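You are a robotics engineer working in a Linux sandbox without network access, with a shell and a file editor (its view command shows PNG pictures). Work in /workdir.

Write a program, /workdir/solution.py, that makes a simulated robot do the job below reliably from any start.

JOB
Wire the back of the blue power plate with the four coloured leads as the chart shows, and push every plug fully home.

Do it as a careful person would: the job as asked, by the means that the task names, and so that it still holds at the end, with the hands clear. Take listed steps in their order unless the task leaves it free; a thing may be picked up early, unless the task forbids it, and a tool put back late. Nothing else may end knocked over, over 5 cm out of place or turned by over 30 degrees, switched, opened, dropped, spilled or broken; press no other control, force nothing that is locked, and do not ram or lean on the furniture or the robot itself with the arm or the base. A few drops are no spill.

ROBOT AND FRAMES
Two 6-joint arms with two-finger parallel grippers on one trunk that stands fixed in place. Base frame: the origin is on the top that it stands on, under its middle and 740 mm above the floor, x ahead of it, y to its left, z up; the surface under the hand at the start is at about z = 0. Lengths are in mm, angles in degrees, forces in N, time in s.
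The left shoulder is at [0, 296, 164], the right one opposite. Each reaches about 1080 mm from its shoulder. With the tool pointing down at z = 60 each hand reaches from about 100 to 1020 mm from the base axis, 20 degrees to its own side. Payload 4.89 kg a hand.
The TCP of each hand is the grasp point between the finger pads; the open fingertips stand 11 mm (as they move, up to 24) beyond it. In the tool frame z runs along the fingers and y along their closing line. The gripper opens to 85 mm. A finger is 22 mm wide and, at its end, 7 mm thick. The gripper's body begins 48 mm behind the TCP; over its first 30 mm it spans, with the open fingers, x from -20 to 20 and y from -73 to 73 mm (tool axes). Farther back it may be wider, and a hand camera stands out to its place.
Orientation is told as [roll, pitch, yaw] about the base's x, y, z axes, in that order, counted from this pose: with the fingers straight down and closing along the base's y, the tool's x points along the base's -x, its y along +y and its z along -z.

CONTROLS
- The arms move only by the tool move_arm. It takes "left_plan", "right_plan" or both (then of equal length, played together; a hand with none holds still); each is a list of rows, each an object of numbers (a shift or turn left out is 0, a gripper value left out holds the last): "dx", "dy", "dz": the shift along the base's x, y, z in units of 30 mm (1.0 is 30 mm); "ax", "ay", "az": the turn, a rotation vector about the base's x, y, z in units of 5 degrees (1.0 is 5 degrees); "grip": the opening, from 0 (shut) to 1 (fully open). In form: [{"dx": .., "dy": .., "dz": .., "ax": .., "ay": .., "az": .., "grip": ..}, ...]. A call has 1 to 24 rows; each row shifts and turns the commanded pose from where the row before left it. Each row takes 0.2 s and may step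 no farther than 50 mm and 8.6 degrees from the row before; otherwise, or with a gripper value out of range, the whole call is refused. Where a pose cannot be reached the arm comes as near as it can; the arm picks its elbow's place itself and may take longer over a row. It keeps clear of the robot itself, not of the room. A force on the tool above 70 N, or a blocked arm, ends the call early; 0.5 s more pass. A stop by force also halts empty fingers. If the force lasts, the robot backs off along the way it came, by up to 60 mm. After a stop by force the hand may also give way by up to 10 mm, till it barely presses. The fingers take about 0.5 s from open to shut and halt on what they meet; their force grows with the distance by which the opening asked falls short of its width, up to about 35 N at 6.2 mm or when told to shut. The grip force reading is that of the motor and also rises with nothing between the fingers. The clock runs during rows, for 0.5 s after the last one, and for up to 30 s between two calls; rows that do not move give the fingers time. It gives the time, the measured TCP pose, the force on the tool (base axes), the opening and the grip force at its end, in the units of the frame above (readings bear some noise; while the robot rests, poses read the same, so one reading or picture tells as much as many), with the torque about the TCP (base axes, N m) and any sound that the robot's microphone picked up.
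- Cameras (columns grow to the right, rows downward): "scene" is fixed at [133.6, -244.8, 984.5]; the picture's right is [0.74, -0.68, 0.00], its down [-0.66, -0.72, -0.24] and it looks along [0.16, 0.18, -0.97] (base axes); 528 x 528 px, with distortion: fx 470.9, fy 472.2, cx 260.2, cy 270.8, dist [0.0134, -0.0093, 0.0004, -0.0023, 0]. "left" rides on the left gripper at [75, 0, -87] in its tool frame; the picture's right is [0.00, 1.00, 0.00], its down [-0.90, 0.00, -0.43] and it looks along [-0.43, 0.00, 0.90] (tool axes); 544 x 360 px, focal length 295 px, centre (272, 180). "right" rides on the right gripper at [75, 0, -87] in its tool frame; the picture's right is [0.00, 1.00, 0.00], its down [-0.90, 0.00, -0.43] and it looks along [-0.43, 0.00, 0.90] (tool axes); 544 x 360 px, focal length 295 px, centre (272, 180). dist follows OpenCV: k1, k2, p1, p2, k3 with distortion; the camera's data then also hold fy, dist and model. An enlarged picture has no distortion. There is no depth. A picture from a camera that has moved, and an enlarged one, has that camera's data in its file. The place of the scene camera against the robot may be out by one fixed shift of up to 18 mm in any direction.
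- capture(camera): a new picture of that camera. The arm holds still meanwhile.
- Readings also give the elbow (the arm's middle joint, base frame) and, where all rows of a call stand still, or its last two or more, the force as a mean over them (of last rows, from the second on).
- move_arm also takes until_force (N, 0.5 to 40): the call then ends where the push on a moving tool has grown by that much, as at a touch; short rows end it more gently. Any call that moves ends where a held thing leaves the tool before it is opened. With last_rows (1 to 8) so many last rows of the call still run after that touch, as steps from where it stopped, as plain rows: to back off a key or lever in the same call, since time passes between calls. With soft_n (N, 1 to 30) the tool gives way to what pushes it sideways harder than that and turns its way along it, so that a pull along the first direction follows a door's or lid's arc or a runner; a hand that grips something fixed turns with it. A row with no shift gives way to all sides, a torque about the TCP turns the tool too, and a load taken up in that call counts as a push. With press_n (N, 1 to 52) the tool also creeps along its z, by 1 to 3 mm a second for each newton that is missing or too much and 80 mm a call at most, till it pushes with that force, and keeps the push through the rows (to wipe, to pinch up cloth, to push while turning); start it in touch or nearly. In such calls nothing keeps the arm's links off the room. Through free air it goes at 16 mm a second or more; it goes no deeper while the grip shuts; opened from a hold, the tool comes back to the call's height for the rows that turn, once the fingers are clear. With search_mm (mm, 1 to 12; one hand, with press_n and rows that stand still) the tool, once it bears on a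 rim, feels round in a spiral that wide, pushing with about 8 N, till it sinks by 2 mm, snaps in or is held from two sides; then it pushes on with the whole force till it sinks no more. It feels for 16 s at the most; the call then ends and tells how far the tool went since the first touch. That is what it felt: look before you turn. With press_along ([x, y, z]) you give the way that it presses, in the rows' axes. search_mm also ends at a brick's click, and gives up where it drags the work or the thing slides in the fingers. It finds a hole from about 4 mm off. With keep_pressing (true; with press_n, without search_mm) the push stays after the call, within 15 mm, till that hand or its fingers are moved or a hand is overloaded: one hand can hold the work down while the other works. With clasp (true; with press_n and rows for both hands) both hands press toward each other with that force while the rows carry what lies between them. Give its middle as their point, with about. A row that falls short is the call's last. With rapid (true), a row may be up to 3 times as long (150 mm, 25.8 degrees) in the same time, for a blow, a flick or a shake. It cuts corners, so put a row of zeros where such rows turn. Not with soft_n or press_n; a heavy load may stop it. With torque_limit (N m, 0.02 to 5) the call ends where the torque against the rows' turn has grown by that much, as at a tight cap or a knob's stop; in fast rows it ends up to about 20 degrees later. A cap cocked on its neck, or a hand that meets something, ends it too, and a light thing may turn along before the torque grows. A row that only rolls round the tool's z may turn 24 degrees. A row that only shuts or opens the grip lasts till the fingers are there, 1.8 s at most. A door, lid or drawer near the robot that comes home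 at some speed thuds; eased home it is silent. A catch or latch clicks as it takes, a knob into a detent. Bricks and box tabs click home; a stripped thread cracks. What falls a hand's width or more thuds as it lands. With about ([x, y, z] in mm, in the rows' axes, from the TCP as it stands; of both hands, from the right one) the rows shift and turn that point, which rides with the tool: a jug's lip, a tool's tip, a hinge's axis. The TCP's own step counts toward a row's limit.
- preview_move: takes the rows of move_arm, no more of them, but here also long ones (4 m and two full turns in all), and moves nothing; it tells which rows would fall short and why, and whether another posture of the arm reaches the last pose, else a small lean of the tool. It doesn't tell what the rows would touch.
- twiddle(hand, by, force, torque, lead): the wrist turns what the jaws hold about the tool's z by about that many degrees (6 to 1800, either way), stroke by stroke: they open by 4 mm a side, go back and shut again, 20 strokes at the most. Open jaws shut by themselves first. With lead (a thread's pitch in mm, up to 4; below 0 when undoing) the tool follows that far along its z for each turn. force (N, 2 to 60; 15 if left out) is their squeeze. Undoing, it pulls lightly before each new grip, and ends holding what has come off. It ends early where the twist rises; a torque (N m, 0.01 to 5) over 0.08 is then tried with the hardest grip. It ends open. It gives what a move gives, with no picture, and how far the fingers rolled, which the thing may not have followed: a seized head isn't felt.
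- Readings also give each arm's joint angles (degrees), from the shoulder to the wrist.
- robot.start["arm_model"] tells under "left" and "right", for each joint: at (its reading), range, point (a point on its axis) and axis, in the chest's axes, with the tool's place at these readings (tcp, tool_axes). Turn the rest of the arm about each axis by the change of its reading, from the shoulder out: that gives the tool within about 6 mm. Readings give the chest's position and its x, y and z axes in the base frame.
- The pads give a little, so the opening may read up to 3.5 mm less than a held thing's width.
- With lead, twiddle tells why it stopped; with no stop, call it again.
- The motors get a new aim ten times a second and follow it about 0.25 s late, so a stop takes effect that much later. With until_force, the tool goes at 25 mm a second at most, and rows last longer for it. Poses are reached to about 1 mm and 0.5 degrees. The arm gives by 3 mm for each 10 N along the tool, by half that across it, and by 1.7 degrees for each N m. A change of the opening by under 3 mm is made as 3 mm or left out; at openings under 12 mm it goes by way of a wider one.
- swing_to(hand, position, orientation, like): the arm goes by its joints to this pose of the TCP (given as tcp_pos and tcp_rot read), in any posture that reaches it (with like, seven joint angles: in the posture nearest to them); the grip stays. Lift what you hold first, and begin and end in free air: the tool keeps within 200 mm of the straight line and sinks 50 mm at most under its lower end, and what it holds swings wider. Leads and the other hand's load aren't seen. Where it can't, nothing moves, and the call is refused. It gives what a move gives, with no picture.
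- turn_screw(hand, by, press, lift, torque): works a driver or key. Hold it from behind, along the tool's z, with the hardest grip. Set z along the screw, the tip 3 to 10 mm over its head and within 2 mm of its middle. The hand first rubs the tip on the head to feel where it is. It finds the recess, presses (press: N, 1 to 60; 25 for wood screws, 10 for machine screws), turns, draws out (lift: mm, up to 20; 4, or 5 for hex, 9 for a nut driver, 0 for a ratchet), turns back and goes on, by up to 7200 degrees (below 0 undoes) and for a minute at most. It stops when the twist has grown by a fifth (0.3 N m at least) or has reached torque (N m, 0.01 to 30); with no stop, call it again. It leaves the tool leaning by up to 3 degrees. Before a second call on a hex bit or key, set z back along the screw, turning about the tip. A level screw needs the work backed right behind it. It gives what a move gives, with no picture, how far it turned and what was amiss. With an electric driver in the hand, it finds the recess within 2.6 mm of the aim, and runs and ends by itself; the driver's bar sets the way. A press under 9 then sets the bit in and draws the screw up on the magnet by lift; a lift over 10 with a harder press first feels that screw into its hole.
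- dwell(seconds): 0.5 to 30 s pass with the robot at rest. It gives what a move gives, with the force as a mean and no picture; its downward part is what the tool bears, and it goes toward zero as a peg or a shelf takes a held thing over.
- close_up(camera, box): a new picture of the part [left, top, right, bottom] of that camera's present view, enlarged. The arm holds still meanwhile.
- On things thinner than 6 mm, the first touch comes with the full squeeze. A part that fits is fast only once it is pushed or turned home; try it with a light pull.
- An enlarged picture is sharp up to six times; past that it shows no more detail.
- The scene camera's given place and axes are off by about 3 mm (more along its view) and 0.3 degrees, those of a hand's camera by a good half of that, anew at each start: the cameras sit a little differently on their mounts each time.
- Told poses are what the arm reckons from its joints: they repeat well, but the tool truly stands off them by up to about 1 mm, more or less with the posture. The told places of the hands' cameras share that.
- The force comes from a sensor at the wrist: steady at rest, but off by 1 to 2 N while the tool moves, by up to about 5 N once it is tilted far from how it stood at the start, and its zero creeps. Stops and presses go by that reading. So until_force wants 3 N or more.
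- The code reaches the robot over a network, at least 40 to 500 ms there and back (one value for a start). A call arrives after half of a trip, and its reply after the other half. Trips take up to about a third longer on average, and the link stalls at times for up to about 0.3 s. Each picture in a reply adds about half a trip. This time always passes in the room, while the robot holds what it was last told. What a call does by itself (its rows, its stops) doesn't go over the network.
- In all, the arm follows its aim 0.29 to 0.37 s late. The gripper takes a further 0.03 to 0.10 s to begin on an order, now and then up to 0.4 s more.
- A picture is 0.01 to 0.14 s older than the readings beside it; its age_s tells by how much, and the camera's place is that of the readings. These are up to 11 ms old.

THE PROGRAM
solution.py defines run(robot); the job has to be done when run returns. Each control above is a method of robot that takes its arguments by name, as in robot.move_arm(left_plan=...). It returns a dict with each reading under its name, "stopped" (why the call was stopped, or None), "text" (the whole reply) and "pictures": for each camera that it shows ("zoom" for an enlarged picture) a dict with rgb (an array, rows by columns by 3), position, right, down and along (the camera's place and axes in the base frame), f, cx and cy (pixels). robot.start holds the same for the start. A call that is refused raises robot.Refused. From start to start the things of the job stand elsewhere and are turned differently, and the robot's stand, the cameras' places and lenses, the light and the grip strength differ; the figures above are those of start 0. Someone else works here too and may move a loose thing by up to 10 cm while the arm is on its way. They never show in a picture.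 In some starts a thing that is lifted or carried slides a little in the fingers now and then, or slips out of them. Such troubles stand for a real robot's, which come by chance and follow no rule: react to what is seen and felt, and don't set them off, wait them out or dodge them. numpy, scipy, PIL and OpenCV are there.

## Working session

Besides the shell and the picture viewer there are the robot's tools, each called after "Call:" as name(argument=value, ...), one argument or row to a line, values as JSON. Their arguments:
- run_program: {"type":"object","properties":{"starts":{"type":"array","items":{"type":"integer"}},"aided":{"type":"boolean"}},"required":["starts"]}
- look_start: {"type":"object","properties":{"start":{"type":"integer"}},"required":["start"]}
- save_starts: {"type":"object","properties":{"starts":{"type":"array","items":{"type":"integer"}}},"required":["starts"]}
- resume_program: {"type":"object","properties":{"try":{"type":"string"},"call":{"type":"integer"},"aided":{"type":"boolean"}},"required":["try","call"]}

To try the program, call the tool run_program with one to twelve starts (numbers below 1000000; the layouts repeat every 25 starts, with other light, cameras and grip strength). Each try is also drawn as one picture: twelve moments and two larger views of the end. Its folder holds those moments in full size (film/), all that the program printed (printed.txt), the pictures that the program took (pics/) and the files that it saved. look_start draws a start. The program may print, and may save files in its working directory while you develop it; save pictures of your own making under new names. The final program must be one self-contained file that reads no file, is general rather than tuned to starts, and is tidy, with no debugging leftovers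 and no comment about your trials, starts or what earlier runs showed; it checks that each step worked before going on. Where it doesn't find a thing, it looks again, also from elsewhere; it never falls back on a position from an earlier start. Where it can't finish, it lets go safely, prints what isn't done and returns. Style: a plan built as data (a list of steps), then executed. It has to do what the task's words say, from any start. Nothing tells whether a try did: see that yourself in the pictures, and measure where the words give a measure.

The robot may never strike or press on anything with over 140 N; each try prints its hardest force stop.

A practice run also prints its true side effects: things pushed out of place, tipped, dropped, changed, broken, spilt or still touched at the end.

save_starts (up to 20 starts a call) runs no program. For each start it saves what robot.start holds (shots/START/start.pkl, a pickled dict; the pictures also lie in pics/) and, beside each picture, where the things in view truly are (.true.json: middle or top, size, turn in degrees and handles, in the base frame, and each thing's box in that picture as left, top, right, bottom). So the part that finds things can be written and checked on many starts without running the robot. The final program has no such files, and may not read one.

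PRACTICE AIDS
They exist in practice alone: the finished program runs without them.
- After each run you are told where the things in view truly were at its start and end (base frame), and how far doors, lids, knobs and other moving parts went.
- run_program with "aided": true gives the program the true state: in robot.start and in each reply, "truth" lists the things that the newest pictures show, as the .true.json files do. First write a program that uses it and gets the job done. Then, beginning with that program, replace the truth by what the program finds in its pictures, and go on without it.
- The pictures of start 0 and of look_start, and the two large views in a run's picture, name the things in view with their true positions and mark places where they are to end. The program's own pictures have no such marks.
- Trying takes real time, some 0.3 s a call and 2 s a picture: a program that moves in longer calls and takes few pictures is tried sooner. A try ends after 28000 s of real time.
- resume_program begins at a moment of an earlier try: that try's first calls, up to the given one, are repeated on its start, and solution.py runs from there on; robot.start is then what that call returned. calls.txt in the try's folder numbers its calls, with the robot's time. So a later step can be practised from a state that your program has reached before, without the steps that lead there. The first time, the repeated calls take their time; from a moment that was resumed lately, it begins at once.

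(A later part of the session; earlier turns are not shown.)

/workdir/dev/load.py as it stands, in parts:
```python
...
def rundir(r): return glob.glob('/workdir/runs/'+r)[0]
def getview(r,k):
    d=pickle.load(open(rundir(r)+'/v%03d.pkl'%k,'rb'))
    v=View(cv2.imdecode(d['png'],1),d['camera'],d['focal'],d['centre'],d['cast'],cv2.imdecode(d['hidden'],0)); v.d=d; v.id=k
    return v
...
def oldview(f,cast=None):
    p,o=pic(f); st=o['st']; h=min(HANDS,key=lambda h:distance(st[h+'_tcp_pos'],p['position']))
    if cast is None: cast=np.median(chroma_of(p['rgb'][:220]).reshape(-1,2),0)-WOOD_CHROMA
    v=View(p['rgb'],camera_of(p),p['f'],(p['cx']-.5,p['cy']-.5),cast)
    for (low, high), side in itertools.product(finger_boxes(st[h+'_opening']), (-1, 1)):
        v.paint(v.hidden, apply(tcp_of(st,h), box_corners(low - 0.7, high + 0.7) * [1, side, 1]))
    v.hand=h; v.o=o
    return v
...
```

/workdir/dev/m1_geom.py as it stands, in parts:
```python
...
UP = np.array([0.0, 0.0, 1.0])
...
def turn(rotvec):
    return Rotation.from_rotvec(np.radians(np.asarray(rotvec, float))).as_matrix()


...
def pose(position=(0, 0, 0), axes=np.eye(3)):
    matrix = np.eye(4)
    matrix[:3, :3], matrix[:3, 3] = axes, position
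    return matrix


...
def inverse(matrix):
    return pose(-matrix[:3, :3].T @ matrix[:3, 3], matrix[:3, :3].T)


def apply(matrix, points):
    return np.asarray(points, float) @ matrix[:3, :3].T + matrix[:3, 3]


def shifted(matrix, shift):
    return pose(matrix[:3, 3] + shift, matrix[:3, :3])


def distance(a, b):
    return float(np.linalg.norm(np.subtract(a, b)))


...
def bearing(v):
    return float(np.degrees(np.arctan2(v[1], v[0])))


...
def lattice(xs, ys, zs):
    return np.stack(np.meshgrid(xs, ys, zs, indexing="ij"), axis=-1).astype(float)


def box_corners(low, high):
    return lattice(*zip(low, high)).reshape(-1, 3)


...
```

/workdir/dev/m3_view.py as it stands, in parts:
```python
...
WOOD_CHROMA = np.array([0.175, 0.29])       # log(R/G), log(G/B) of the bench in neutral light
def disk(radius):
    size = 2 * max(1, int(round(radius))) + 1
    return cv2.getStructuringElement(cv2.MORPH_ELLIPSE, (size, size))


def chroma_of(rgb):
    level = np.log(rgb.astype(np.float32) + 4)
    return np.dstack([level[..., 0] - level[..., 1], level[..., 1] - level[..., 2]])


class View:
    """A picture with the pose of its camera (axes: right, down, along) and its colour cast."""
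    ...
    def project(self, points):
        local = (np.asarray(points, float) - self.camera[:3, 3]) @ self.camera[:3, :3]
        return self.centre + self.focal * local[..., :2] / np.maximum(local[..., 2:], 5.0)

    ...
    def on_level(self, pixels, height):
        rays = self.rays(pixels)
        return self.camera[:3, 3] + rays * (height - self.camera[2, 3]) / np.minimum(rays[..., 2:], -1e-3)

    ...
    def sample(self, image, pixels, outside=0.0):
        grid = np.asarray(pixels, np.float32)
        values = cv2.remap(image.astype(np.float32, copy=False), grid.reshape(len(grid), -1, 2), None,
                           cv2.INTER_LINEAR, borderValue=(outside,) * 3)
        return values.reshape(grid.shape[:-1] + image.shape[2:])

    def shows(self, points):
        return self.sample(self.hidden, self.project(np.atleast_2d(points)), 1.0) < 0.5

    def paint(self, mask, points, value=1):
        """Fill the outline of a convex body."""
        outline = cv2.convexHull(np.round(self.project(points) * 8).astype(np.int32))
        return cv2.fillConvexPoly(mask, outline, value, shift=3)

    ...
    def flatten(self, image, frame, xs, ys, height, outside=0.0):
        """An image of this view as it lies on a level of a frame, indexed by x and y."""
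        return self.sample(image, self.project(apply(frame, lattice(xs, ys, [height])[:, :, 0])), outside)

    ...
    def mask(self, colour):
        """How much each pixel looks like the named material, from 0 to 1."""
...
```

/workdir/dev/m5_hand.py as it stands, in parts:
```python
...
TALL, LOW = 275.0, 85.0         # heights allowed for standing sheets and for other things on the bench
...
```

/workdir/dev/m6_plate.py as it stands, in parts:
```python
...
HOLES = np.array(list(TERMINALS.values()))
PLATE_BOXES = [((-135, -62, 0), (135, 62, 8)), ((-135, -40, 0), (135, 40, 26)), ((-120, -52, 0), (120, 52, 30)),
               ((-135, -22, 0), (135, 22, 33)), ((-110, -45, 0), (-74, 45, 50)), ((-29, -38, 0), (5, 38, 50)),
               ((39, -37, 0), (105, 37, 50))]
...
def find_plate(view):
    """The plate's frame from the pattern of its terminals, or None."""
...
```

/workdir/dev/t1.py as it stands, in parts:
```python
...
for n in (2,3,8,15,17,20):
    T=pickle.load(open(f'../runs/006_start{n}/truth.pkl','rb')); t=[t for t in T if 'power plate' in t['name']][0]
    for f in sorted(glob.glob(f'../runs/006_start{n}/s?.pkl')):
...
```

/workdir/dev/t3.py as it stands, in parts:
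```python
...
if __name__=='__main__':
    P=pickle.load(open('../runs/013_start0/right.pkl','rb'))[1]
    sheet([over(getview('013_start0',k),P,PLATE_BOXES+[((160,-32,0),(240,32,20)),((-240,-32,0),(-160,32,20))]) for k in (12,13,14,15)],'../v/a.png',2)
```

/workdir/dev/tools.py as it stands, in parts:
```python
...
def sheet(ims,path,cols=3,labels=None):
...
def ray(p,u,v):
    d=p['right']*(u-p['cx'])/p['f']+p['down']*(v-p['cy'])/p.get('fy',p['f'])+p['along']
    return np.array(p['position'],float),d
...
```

```bash
cd /workdir/dev; cat > m7_survey.py <<'E'


# ---------------------------------------------------------------- the bench around the plate

COLOURS = ("red", "yellow", "black", "green")
CHART_HALF_WIDTH, CHART_SLOPE, CHART_HEIGHT = 210.0, 1.8, 265.0
BLOCK = ((-40, -34, 0), (40, 34, 14.5))     # the wooden block beyond each end of the plate
BLOCK_HOLES = [(x, y) for x in (-22, 22) for y in (-20, 20)]


def bench_cast(views, plate):
    """A camera's colour cast, from the bare wood beside the plate."""
    spots = apply(plate, lattice(range(-150, 151, 10), (-115, -100, -85, 85, 100, 115), [0]).reshape(-1, 3))
    tints = [view.sample(chroma_of(view.rgb), view.project(spots))[view.shows(spots)] for view in views]
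    return np.median(np.vstack(tints), axis=0) - WOOD_CHROMA


def mosaic(views, images, frame, xs, ys, height):
    """The mean of several views' images on a level of a frame, and how many views show each cell."""
    shown = [1 - view.flatten(view.hidden, frame, xs, ys, height, 1.0) for view in views]
    total = sum(share * view.flatten(image, frame, xs, ys, height) for share, view, image in zip(shown, views, images))
    return total / np.maximum(sum(shown), 0.5), sum(shown)


def darkness(view, size):
    """How much darker than their surroundings the things under so many pixels across are, from 0 to 1."""
    light = cv2.GaussianBlur(view.rgb, (0, 0), 0.7).max(axis=2).astype(np.float32) + 12
    return 1 - light / cv2.morphologyEx(light, cv2.MORPH_CLOSE, disk(size / 2))


def find_chart(views, plate):
    """The frame at the middle of the chart's foot, with y pointing away from the plate."""
    xs, ys, best = np.arange(-420, 380, 4.0), np.arange(85, 330, 2.0), (-np.inf, None)
    whites = [view.mask("white") for view in views]
    for angle in range(-14, 15):
        frame = plate @ pose(axes=turn(angle * UP))
        white = mosaic(views, whites, frame, xs, ys, 0)[0]
        edge = ndimage.correlate1d(white, [-1] * 6 + [1] * 6, axis=1)
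        edge = ndimage.gaussian_filter1d(ndimage.uniform_filter1d(edge, int(CHART_HALF_WIDTH / 2), axis=0), 2, axis=0)
        i, j = np.unravel_index(edge.argmax(), edge.shape)
        best = max(best, (edge[i, j], frame @ pose([xs[i], ys[j] - 2, 0])), key=lambda option: option[0])
    return best[1]


def find_block(views, plate, end):
    """The frame of the wooden block at one end of the plate, from its four holes."""
    xs, ys = end * 205 + np.arange(-60, 61.0), np.arange(-65, 66.0)
    dark = cv2.GaussianBlur(mosaic(views, [darkness(view, 9) for view in views], plate, xs, ys, BLOCK[1][2])[0], (0, 0), 1.2)
    ring = disk(7).copy()
    ring[2:-2, 2:-2] &= 1 - disk(5)
    dots = np.clip(dark - cv2.dilate(dark, ring), 0, 0.25)
    score = cv2.GaussianBlur(sum(ndimage.shift(dots, hole, order=0) for hole in BLOCK_HOLES), (0, 0), 1.5)
    i, j = np.unravel_index(score.argmax(), score.shape)
    return plate @ pose([xs[i], ys[j], 0])


def clutter_heights(views, plate, xs, ys):
    """How high things other than the leads can stand on the bench, given where the views see bare wood."""
    bare = []
    for view in views:
        leads = cv2.dilate(np.max([view.mask(colour) for colour in COLOURS if colour != "black"], axis=0), disk(1))
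        bare.append(np.maximum(cv2.GaussianBlur(view.mask("wood"), (0, 0), 0.8), leads) > 0.5)
    heights, standing = np.zeros((len(xs), len(ys))), True
    for level in np.arange(0, LOW, LOW / 10):
        share, count = mosaic(views, bare, plate, xs, ys, level)
        solid = ((share * count < 0.6) & (count > 1.5)).astype(np.uint8)
        standing = standing & (cv2.morphologyEx(solid, cv2.MORPH_OPEN, disk(5 if level == 0 else 2)) > 0)
        heights[standing] = level + LOW / 10
        standing = cv2.dilate(standing.astype(np.uint8), disk(2)) > 0
    return cv2.dilate(heights, disk(1))


def bench_scale(view):
    return view.scale(view.on_level(np.array(view.hidden.shape[::-1]) / 2, 10))


def place_on_rays(view, pixels, others, top):
    """For each pixel, the point on its ray that best meets the marked pixels of other views, and the miss in mm.

    others pairs each view with its map of distances to the marked pixels. The miss is NaN where none shows the ray.
    """
    heights = np.arange(2, top, 1.5)
    points = np.stack([view.on_level(pixels, height) for height in heights], axis=1)
    total = count = 0
    for other, distances in others:
        spots = other.project(points)
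        shown = other.sample(other.hidden, spots, 1.0) < 0.5
        total, count = total + shown * np.minimum(other.sample(distances, spots), 6), count + shown
    miss = (total + 0.6) / (count + 0.3) + np.zeros(points.shape[:2])
    best, rows = (miss + 0.006 * heights).argmin(axis=1), np.arange(len(pixels))
    return points[rows, best], miss[rows, best]


def distances_to(marks, view):
    return cv2.distanceTransform(1 - marks, cv2.DIST_L2, 3) / bench_scale(view)


def lead_points(views, colour):
    """Points on the lead of this colour, a few mm apart."""
    marks = []
    for view in views:
        scale = bench_scale(view)
        if colour == "black":
            coloured = cv2.dilate(np.max([view.mask(other) for other in ("red", "yellow", "green")], axis=0), disk(1.5 * scale))
            mark = (darkness(view, 9 * scale) > 0.3) & (view.mask("blue") < 0.5) & (coloured < 0.3)
            mark &= (view.mask("black") > 0.3) | (view.mask("wood") < 0.7)
        else:
            mark = view.mask(colour) > 0.5
        mark = (mark & (view.hidden == 0)).astype(np.uint8)
        marks.append(cv2.morphologyEx(mark, cv2.MORPH_OPEN, disk(1.2 * scale - 0.3)) if scale > 1.3 else mark)
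    maps, found = [distances_to(mark, view) for mark, view in zip(marks, views)], [np.zeros((0, 3))]
    for view, mark in zip(views, marks):
        depth = cv2.distanceTransform(mark, cv2.DIST_L2, 3)
        pixels = np.argwhere((mark > 0) & (depth > cv2.dilate(depth, disk(1)) - 0.5))[:, ::-1]
        pixels = pixels[np.unique(pixels // max(1, 2.5 * bench_scale(view)), axis=0, return_index=True)[1]][:20000]
        if len(pixels):
            points, miss = place_on_rays(view, pixels, [pair for pair in zip(views, maps) if pair[0] is not view], 125)
            found.append(points[miss < 1.0])
    points = np.vstack(found)
    points = points[np.unique(np.round(points / 2.5), axis=0, return_index=True)[1]]
    return points[cKDTree(points).query_ball_point(points, 9, return_length=True) >= 6] if len(points) else points


def plug_spots(views, colour):
    """Places that may hold a plug of this colour, each with the share of the views that agree on it."""
    marks, middles = [], []
    for view in views:
        scale = bench_scale(view)
        solid = ((cv2.GaussianBlur(view.mask(colour), (0, 0), scale) > 0.5) & (view.hidden == 0)).astype(np.uint8)
        depth = cv2.GaussianBlur(cv2.distanceTransform(solid, cv2.DIST_L2, 5), (0, 0), 1.5 * scale) / scale
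        peaks = (depth > 4.0) & (depth < 10.5) & (depth >= cv2.dilate(depth, disk(9 * scale)))
        labels = cv2.connectedComponents((depth > 3.6).astype(np.uint8))[1]
        peaks &= np.bincount(labels.ravel())[labels] < 420 * scale ** 2
        marks.append(cv2.dilate(peaks.astype(np.uint8), disk(2 * scale)))
        middles.append(np.argwhere(peaks)[:, ::-1])
    maps, found = [distances_to(mark, view) for mark, view in zip(marks, views)], []
    for view, pixels in zip(views, middles):
        if len(pixels):
            found += zip(*place_on_rays(view, pixels, [pair for pair in zip(views, maps) if pair[0] is not view], 85))
    spots = []
    for point, _ in sorted(found, key=lambda sighting: sighting[1]):
        if all(distance(point, spot) > 14 for spot, _ in spots):
            votes = [view.sample(gaps, view.project(point[None]))[0] < 5 for view, gaps in zip(views, maps) if view.shows(point)[0]]
            spots.append((point, sum(votes) / (len(votes) + 1)))
    return spots
E
cat > t4.py <<'E'
from load import *
def chart_face(chart): return apply(chart,[(x,y*CHART_HEIGHT/CHART_SLOPE,y*CHART_HEIGHT) for x in (-212,212) for y in (0,1)])
def prep(views,plate,chart,colour):
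    out=[]
    for v in views:
        w=View(v.rgb,v.camera,v.focal,v.centre,v.cast,v.hidden.copy()); w.paint(w.hidden,chart_face(chart))
        if colour=='black':
            m=np.zeros_like(w.hidden)
            for k,(lo,hi) in enumerate(PLATE_BOXES):
                if k<2: w.paint(m,apply(plate,box_corners(np.subtract(lo,(2,2,0)),np.add(hi,(2,2,0)))))
                else: w.paint(m,apply(plate,box_corners((lo[0]+1,lo[1]+1,30),np.subtract(hi,(1,1,0)))),0)
            w.hidden|=m
        if colour in('black','yellow'):
            r=3.5 if colour=='black' else 7
            for h in HOLES: w.paint(w.hidden,apply(plate,h+box_corners((-r,-r,0),(r,r,0))))
        out.append(w)
    return out
ims=[]
for r in sys.argv[1:]:
    if r.startswith('013'):
        views=[getview(r,k) for k in range(6,12)]; plate=pickle.load(open(rundir(r)+'/right.pkl','rb'))[1]
        c=bench_cast(views,plate)
        for v in views: v.cast=c
        T={(t['name'],tuple(np.round(np.array(t['centre'])/9))):t for v in views for t in v.d['truth']}.values()
    else:
        views=[oldview(f) for f in sorted(glob.glob(rundir(r)+'/s?.pkl'))]; plate=find_plate(views[3]); T=pickle.load(open(rundir(r)+'/truth.pkl','rb'))
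        for v in views:
            v.cast=bench_cast([v],plate); p=find_plate(v); v.camera=shifted(v.camera,plate[:3,3]-p[:3,3])
    t0=time.time(); chart=find_chart(views,plate); t1=time.time()
    c=[t for t in T if t['name']=='wiring chart']
    print(r,'chart',apply(inverse(chart),c[0]['centre']) if c else None,round(bearing(chart[:,0])-c[0]['yaw'],1) if c else '')
    xs,ys=np.arange(-520,520,2.),np.arange(-340,260,2.)
    im=np.dstack([mosaic(views,[v.rgb[...,k] for v in views],plate,xs,ys,5)[0] for k in range(3)]).astype(np.uint8)
    H=clutter_heights(prep(views,plate,chart,'red'),plate,xs,ys); t2=time.time()
    im=cv2.resize(im.transpose(1,0,2)[::-1],None,fx=1.6,fy=1.6); Hs=cv2.resize(H.T[::-1],None,fx=1.6,fy=1.6,interpolation=0)
    px=lambda p:tuple(np.round((apply(inverse(plate),p)[:2]*[1,-1]+[521,259])*.8).astype(int))
    for lv,c in ((1,(255,255,255)),(30,(255,160,0)),(60,(255,0,255))): cv2.drawContours(im,cv2.findContours((Hs>lv).astype(np.uint8),cv2.RETR_LIST,cv2.CHAIN_APPROX_NONE)[0],-1,c)
    for e in (-1,1):
        B=find_block(views,plate,e); cv2.polylines(im,[np.array([px(p) for p in apply(B,box_corners(*BLOCK))[[1,3,7,5]]])],1,(0,255,255))
    cv2.line(im,px(apply(chart,(-210,0,0))),px(apply(chart,(210,0,0))),(0,255,255))
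    for colour,c in zip(COLOURS,[(255,0,0),(255,255,0),(0,0,255),(0,255,0)]):
        vs=prep(views,plate,chart,colour); pts=lead_points(vs,colour); sp=plug_spots(vs,colour)
        for p in pts: cv2.circle(im,px(p),0,c,-1)
        tr=[t['centre'] for t in T if t['name']==colour+' plug']
        print('  ',colour,len(pts),len(tr),[(round(s,2),round(min([distance(p,t) for t in tr]+[999]))) for p,s in sorted([(p,float(s)) for p,s in sp],key=lambda x:-x[1])][:9])
        for p,s in sp: cv2.circle(im,px(p),12,c,2 if s>.45 else 1)
    print('   t',round(t1-t0,1),round(t2-t1,1),round(time.time()-t2,1)); ims.append(im)
sheet(ims,'../v/a.png',2)
E
python3 t4.py 013_start0 013_start10 013_start17 013_start21
```

```text
013_start0 chart [ -0.98  98.   132.9 ] 0.3
   red 232 2 [(0.86, 5), (0.86, 6)]
   yellow 1380 2 [(0.8, 478), (0.71, 6), (0.6, 488), (0.6, 424), (0.57, 4), (0.5, 823), (0.4, 489), (0.4, 432), (0.29, 60)]
   black 120 2 [(0.83, 8), (0.8, 4), (0.75, 599), (0.75, 603), (0.67, 622), (0.5, 543), (0.5, 464), (0.5, 677), (0.5, 354)]
   green 421 2 [(0.86, 6), (0.8, 7)]
   t 0.3 1.3 1.0
013_start10 chart [ -2.39  96.18 133.65] -0.3
   red 96 2 [(0.83, 5), (0.71, 10), (0.17, 62), (0.17, 49)]
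   yellow 839 2 [(0.86, 4), (0.71, 7), (0.5, 999), (0.4, 722), (0.33, 64), (0.2, 683), (0.17, 41), (0.14, 63), (0.14, 69)]
   black 33 2 [(0.86, 7), (0.83, 7), (0.8, 490), (0.67, 583), (0.67, 593), (0.67, 528), (0.67, 360), (0.67, 574), (0.67, 343)]
   green 192 2 [(0.86, 7), (0.83, 8), (0.5, 696)]
   t 0.3 1.3 1.0
013_start17 chart [ -1.45  98.7  132.82] -0.1
   red 225 2 [(0.86, 9), (0.83, 4)]
   yellow 1040 2 [(0.86, 5), (0.86, 7), (0.67, 999), (0.67, 999), (0.6, 709), (0.5, 711), (0.5, 717), (0.2, 668), (0.2, 680)]
   black 51 2 [(0.83, 8), (0.83, 5), (0.67, 429), (0.67, 594), (0.6, 385), (0.5, 648), (0.5, 654), (0.5, 582), (0.5, 565)]
   green 225 2 [(0.86, 9), (0.86, 3)]
   t 0.3 1.4 1.0
013_start21 chart [ -1.11  97.69 133.06] 0.6
   red 134 2 [(0.83, 4), (0.8, 6), (0.5, 409), (0.5, 401), (0.5, 648)]
   yellow 1570 2 [(0.86, 5), (0.8, 581), (0.67, 899), (0.57, 6), (0.57, 69), (0.43, 92), (0.43, 75), (0.43, 92), (0.43, 33)]
   black 62 2 [(0.86, 6), (0.83, 7), (0.67, 773), (0.67, 804), (0.67, 292), (0.5, 878), (0.5, 999), (0.5, 973), (0.5, 999)]
   green 286 2 [(0.83, 6), (0.83, 6), (0.5, 714)]
   t 0.4 1.4 1.0/workdir/dev/m7_survey.py:95: RuntimeWarning: overflow encountered in divide
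  return cv2.distanceTransform(1 - marks, cv2.DIST_L2, 3) / bench_scale(view)
```

View /workdir/v/a.png

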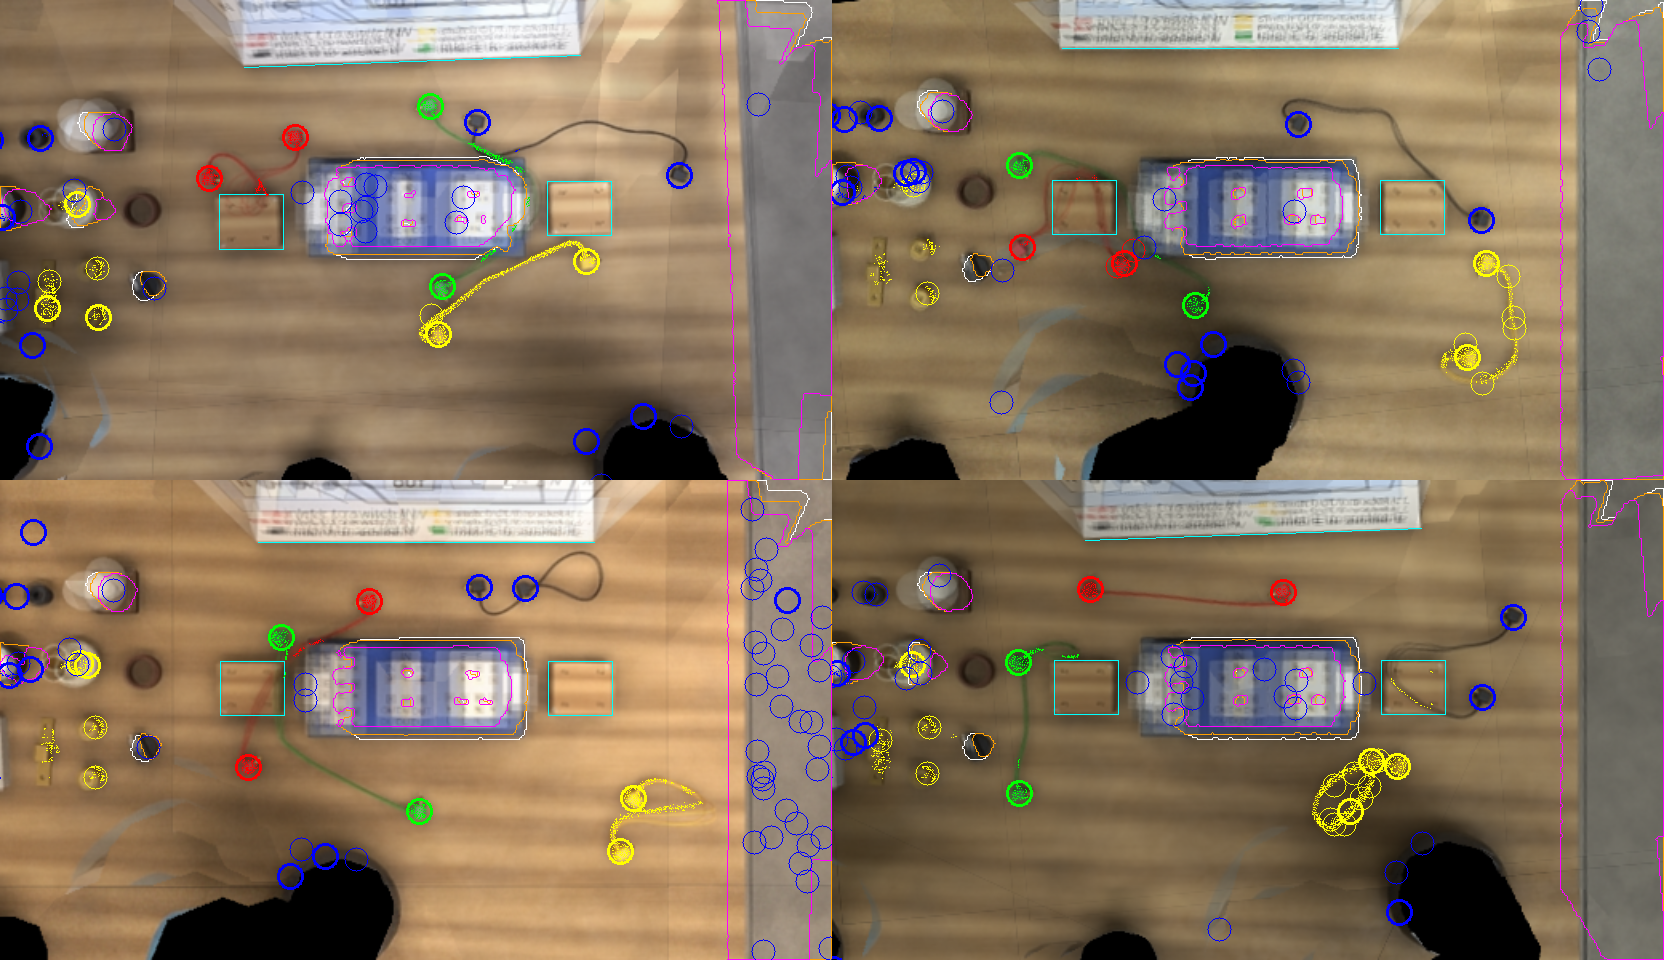

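```bash
cd /workdir/dev && ls -la && wc -l m*.py && cat m1_geom.py m2_arm.py m3_view.py
```

```text
total 136
drwxr-xr-x 3 agent agent  4096 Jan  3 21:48 .
drwxr-xr-x 8 agent agent  4096 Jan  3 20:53 ..
-rw-r--r-- 1 agent agent   473 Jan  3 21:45 build.py
-rw-r--r-- 1 agent agent  2214 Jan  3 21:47 dev_trace.py
-rw-r--r-- 1 agent agent  1919 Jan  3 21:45 load.py
-rw-r--r-- 1 agent agent  3546 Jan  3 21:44 m1_geom.py
-rw-r--r-- 1 agent agent  3398 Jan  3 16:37 m2_arm.py
-rw-r--r-- 1 agent agent  5559 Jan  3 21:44 m3_view.py
-rw-r--r-- 1 agent agent 10415 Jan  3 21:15 m4_plug.py
-rw-r--r-- 1 agent agent 12233 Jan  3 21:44 m5_hand.py
-rw-r--r-- 1 agent agent  4581 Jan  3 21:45 m6_plate.py
-rw-r--r-- 1 agent agent  7891 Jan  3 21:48 m7_survey.py
-rw-r--r-- 1 agent agent  4951 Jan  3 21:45 m9_job.py
drwxr-xr-x 2 agent agent  4096 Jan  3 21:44 old
-rw-r--r-- 1 agent agent   415 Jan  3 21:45 show.py
-rw-r--r-- 1 agent agent  1242 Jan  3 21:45 t1.py
-rw-r--r-- 1 agent agent  1132 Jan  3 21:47 t2.py
-rw-r--r-- 1 agent agent   633 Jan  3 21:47 t3.py
-rw-r--r-- 1 agent agent  3308 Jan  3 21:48 t4.py
-rw-r--r-- 1 agent agent   898 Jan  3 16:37 t_kin.py
-rw-r--r-- 1 agent agent  1035 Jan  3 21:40 t_plate0.py
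-rw-r--r-- 1 agent agent  1530 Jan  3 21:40 t_plate1.py
-rw-r--r-- 1 agent agent   757 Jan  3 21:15 t_plug.py
-rw-r--r-- 1 agent agent   893 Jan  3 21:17 t_plug2.py
-rw-r--r-- 1 agent agent  1220 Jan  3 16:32 tools.py
-rw-r--r-- 1 agent agent  1930 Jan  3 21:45 x1.py
  126 m1_geom.py
   61 m2_arm.py
  113 m3_view.py
  184 m4_plug.py
  241 m5_hand.py
   85 m6_plate.py
  145 m7_survey.py
   98 m9_job.py
 1053 total
import functools
import itertools

import cv2
import numpy as np
from scipy import ndimage
from scipy.optimize import least_squares
from scipy.spatial import cKDTree
from scipy.spatial.distance import cdist
from scipy.spatial.transform import Rotation

# ---------------------------------------------------------------- geometry
# A pose is a 4x4 matrix; lengths are in mm, angles in degrees.

UP = np.array([0.0, 0.0, 1.0])
TOOL_DOWN = np.diag([-1.0, 1.0, -1.0])
HANDS = ("left", "right")


def unit(v):
    v = np.asarray(v, float)
    return v / np.maximum(np.linalg.norm(v, axis=-1, keepdims=True), 1e-12)


def heading(angle):
    return np.array([np.cos(np.radians(angle)), np.sin(np.radians(angle)), 0.0])


def turn(rotvec):
    return Rotation.from_rotvec(np.radians(np.asarray(rotvec, float))).as_matrix()


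def turn_between(start, end):
    """The rotation vector (base axes) that takes one pose's axes to the other's."""
    return np.degrees(Rotation.from_matrix(end[:3, :3] @ start[:3, :3].T).as_rotvec())


def pose(position=(0, 0, 0), axes=np.eye(3)):
    matrix = np.eye(4)
    matrix[:3, :3], matrix[:3, 3] = axes, position
    return matrix


def axes_from(z, towards_x):
    z = unit(z)
    x = unit(towards_x - z * (z @ towards_x))
    return np.column_stack([x, np.cross(z, x), z])


def inverse(matrix):
    return pose(-matrix[:3, :3].T @ matrix[:3, 3], matrix[:3, :3].T)


def apply(matrix, points):
    return np.asarray(points, float) @ matrix[:3, :3].T + matrix[:3, 3]


def shifted(matrix, shift):
    return pose(matrix[:3, 3] + shift, matrix[:3, :3])


def distance(a, b):
    return float(np.linalg.norm(np.subtract(a, b)))


def blend(start, end, part):
    return pose(start[:3, 3] + part * (end[:3, 3] - start[:3, 3]),
                turn(part * turn_between(start, end)) @ start[:3, :3])


def wrap(angle):
    return (angle + 180.0) % 360.0 - 180.0


def ramp(value, low, high):
    return np.clip((value - low) / (high - low), 0.0, 1.0)


def angle_between(a, b):
    return float(np.degrees(np.arccos(np.clip(unit(a) @ unit(b), -1, 1))))


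def bearing(v):
    return float(np.degrees(np.arctan2(v[1], v[0])))


def turn_onto(a, b):
    """The shortest rotation that takes one direction to another."""
    return turn(unit(np.cross(a, b) + 1e-9) * angle_between(a, b))


def turned_about(matrix, point, rotation):
    return pose(point - rotation @ point, rotation) @ matrix


def lattice(xs, ys, zs):
    return np.stack(np.meshgrid(xs, ys, zs, indexing="ij"), axis=-1).astype(float)


def box_corners(low, high):
    return lattice(*zip(low, high)).reshape(-1, 3)


def box_skin(low, high, spacing):
    points = lattice(*(np.linspace(a, b, 1 + int(np.ceil(abs(b - a) / spacing))) for a, b in zip(low, high)))
    skin = np.ones(points.shape[:3], bool)
    skin[1:-1, 1:-1, 1:-1] = False
    return points[skin]


def gap_to_segment(points, start, end):
    along = np.clip((points - start) @ (end - start) / max(1e-6, (end - start) @ (end - start)), 0, 1)
    return np.linalg.norm(points - start - np.multiply.outer(along, end - start), axis=-1)


def subdivide(path, shift, angle):
    """The poses after the first one of a path, in steps of at most this shift and angle."""
    steps = []
    for start, end in zip(path, path[1:]):
        count = 1 + int(max(distance(start[:3, 3], end[:3, 3]) / shift, np.linalg.norm(turn_between(start, end)) / angle))
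        steps += [blend(start, end, (k + 1) / count) for k in range(count)]
    return steps


BALL = unit(box_skin((-1, -1, -1), (1, 1, 1), 1))


# ---------------------------------------------------------------- arm kinematics

class Arm:
    """One arm in its elbow-up posture, measured from the robot's own arm model."""

    def __init__(self, model, chest):
        point, axis = np.array(model["point"]) + chest, np.array(model["axis"])
        self.base = point[0]
        self.side = float(np.sign(axis[0][2]))
        across = axis[1] * self.side
        self.upper = np.linalg.norm(np.cross(point[3] - point[1], across))
        self.fore = np.linalg.norm(np.cross(point[4] - point[3], across))
        self.offset = float((point[5] - point[0]) @ across)
        self.wrist = abs(float((point[6] - point[5]) @ axis[5]))
        self.tool = abs(float((np.array(model["tcp"]) + chest - point[5]) @ axis[6]))
        self.limits = np.delete(np.array(model["range"]), 2, axis=0)

    def joints(self, tcp):
        """The six joint angles for a tool pose, or None where it is out of reach."""
        x, z = tcp[:3, 0], tcp[:3, 2]
        centre = tcp[:3, 3] - self.tool * z - self.base
        radius = np.hypot(centre[0], centre[1])
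        if radius < self.offset + 25:
            return None
        swing = np.arctan2(centre[1], centre[0]) - self.side * np.arcsin(self.offset / radius)
        out = np.array([np.cos(swing), np.sin(swing), 0.0])
        left = np.array([-out[1], out[0], 0.0])
        lean = float(z @ left)
        if abs(lean) > 0.97:
            return None
        link = (out * -z[2] + UP * (z @ out)) / np.sqrt(1 - lean ** 2)
        reach, rise = (centre - self.wrist * link) @ out, (centre - self.wrist * link)[2]
        bend = (reach ** 2 + rise ** 2 - self.upper ** 2 - self.fore ** 2) / (2 * self.upper * self.fore)
        if abs(bend) > 1:
            return None
        elbow = np.arccos(bend)
        shoulder = np.arctan2(reach, rise) - np.arctan2(self.fore * np.sin(elbow), self.upper + self.fore * bend)
        pitch = shoulder + elbow + np.arctan2(link[2], link @ out)
        roll = np.arctan2(x @ np.cross(z, link), -x @ link)
        return np.degrees([self.side * swing, shoulder, elbow, pitch,
                           np.pi / 2 - self.side * np.arcsin(lean), -self.side * roll])

    def links(self, joints):
        """The tool pose and the corners of the arm's chain for these joint angles."""
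        swing, shoulder, elbow, pitch, lean, roll = np.radians(joints)
        out = np.array([np.cos(self.side * swing), np.sin(self.side * swing), 0.0])
        left = np.array([-out[1], out[0], 0.0])
        inward = self.side * left
        upper = self.upper * (np.sin(shoulder) * out + np.cos(shoulder) * UP)
        fore = self.fore * (np.sin(shoulder + elbow) * out + np.cos(shoulder + elbow) * UP)
        slope = pitch - shoulder - elbow
        link = np.cos(slope) * out + np.sin(slope) * UP
        z = np.sin(lean) * (np.sin(slope) * out - np.cos(slope) * UP) + np.cos(lean) * inward
        x = -np.cos(roll) * link - self.side * np.sin(roll) * np.cross(z, link)
        wrist = self.base + upper + fore
        centre = wrist + self.offset * inward + self.wrist * link
        corners = np.array([self.base, self.base + self.offset * inward, self.base + upper + self.offset * inward,
                            self.base + upper, wrist, wrist + self.offset * inward, centre])
        return pose(centre + self.tool * z, np.column_stack([x, np.cross(z, x), z])), corners


# ---------------------------------------------------------------- pictures

WOOD_CHROMA = np.array([0.175, 0.29])       # log(R/G), log(G/B) of the bench in neutral light


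def disk(radius):
    size = 2 * max(1, int(round(radius))) + 1
    return cv2.getStructuringElement(cv2.MORPH_ELLIPSE, (size, size))


def chroma_of(rgb):
    level = np.log(rgb.astype(np.float32) + 4)
    return np.dstack([level[..., 0] - level[..., 1], level[..., 1] - level[..., 2]])


class View:
    """A picture with the pose of its camera (axes: right, down, along) and its colour cast."""

    def __init__(self, rgb, camera, focal, centre, cast=(0.0, 0.0), hidden=None):
        self.rgb, self.camera, self.focal, self.cast = rgb, camera, focal, np.array(cast, np.float32)
        self.centre = np.array(centre, float)
        self.hidden = np.zeros(rgb.shape[:2], np.uint8) if hidden is None else hidden

    def project(self, points):
        local = (np.asarray(points, float) - self.camera[:3, 3]) @ self.camera[:3, :3]
        return self.centre + self.focal * local[..., :2] / np.maximum(local[..., 2:], 5.0)

    def rays(self, pixels):
        local = (np.asarray(pixels, float) - self.centre) / self.focal
        return unit(local @ self.camera[:3, :2].T + self.camera[:3, 2])

    def on_level(self, pixels, height):
        rays = self.rays(pixels)
        return self.camera[:3, 3] + rays * (height - self.camera[2, 3]) / np.minimum(rays[..., 2:], -1e-3)

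    def scale(self, point):
        """Pixels per mm at this point."""
        return self.focal / max(5.0, float((point - self.camera[:3, 3]) @ self.camera[:3, 2]))

    def sample(self, image, pixels, outside=0.0):
        grid = np.asarray(pixels, np.float32)
        values = cv2.remap(image.astype(np.float32, copy=False), grid.reshape(len(grid), -1, 2), None,
                           cv2.INTER_LINEAR, borderValue=(outside,) * 3)
        return values.reshape(grid.shape[:-1] + image.shape[2:])

    def shows(self, points):
        return self.sample(self.hidden, self.project(np.atleast_2d(points)), 1.0) < 0.5

    def paint(self, mask, points, value=1):
        """Fill the outline of a convex body."""
        outline = cv2.convexHull(np.round(self.project(points) * 8).astype(np.int32))
        return cv2.fillConvexPoly(mask, outline, value, shift=3)

    def hide_spheres(self, spheres):
        depths = (spheres[:, :3] - self.camera[:3, 3]) @ self.camera[:3, 2]
        for sphere in spheres[depths > spheres[:, 3] + 10]:
            self.paint(self.hidden, sphere[:3] + 1.12 * sphere[3] * BALL)

    def flatten(self, image, frame, xs, ys, height, outside=0.0):
        """An image of this view as it lies on a level of a frame, indexed by x and y."""
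        return self.sample(image, self.project(apply(frame, lattice(xs, ys, [height])[:, :, 0])), outside)

    def crop(self, point, radius, scale):
        """The part around a point, resampled to so many pixels per mm."""
        factor, size = scale / self.scale(point), int(2 * radius * scale)
        offset = size / 2 - factor * self.project(point)
        warp = np.array([[factor, 0, offset[0]], [0, factor, offset[1]]])
        rgb = cv2.GaussianBlur(self.rgb, (0, 0), max(0.6, 0.6 / factor))
        return View(cv2.warpAffine(rgb, warp, (size, size), borderMode=cv2.BORDER_REPLICATE), self.camera,
                    self.focal * factor, self.centre * factor + offset, self.cast,
                    cv2.warpAffine(self.hidden, warp, (size, size), flags=cv2.INTER_NEAREST, borderValue=1))

    def mask(self, colour):
        """How much each pixel looks like the named material, from 0 to 1."""
        warm, gold = np.moveaxis(chroma_of(self.rgb) - self.cast, 2, 0)
        light = self.rgb.max(axis=2).astype(np.float32)
        if colour == "red":
            return ramp(warm, 0.5, 0.75) * ramp(warm - gold, 0.35, 0.55)
        if colour == "green":
            return ramp(warm, -0.1, -0.35) * ramp(gold, -0.05, 0.15)
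        if colour == "yellow":
            return ramp(gold, 0.45, 0.7) * ramp(warm, 0.6, 0.45) * ramp(warm, -0.25, -0.1)
        if colour == "brass":
            return ramp(gold, 0.1, 0.25) * ramp(warm, 0.55, 0.35) * ramp(warm, -0.25, -0.1)
        if colour == "blue":
            return ramp(gold, -0.3, -0.5) * ramp(warm + gold, -0.6, -0.8)
        grey = ramp(np.abs(warm + gold + 0.04), 0.36, 0.2) * ramp(np.abs(warm - gold), 0.4, 0.25)
        if colour == "white":
            return grey * ramp(light, 120, 160)
        brown = ramp(np.abs(warm - 0.19), 0.16, 0.1) * ramp(np.abs(gold - 0.3), 0.19, 0.13)
        window = (len(light) // 3,) * 2
        bench = cv2.blur(light * (brown + 0.01), window) / cv2.blur(brown + 0.01, window)
        dark = ramp(light / (bench + 1), 0.45, 0.33) * ramp(np.hypot(warm - 0.1, gold - 0.15), 0.45, 0.3)
        if colour == "wood":
            return brown * (1 - dark)
        return np.maximum(grey * ramp(light, 175, 135), dark)


def triangulate(views, pixels, near):
    """The point closest to the rays through these pixels, drawn weakly toward a guess."""
    matrix, vector = 1e-3 * np.eye(3), 1e-3 * np.asarray(near, float)
    for view, pixel in zip(views, pixels):
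        ray = view.rays(pixel)
        across = np.eye(3) - np.outer(ray, ray)
        matrix, vector = matrix + across, vector + across @ view.camera[:3, 3]
    return np.linalg.solve(matrix, vector)



def camera_of(shot):
    axes = Rotation.from_matrix(np.column_stack([shot["right"], shot["down"], shot["along"]])).as_matrix()
    return pose(shot["position"], axes)
```

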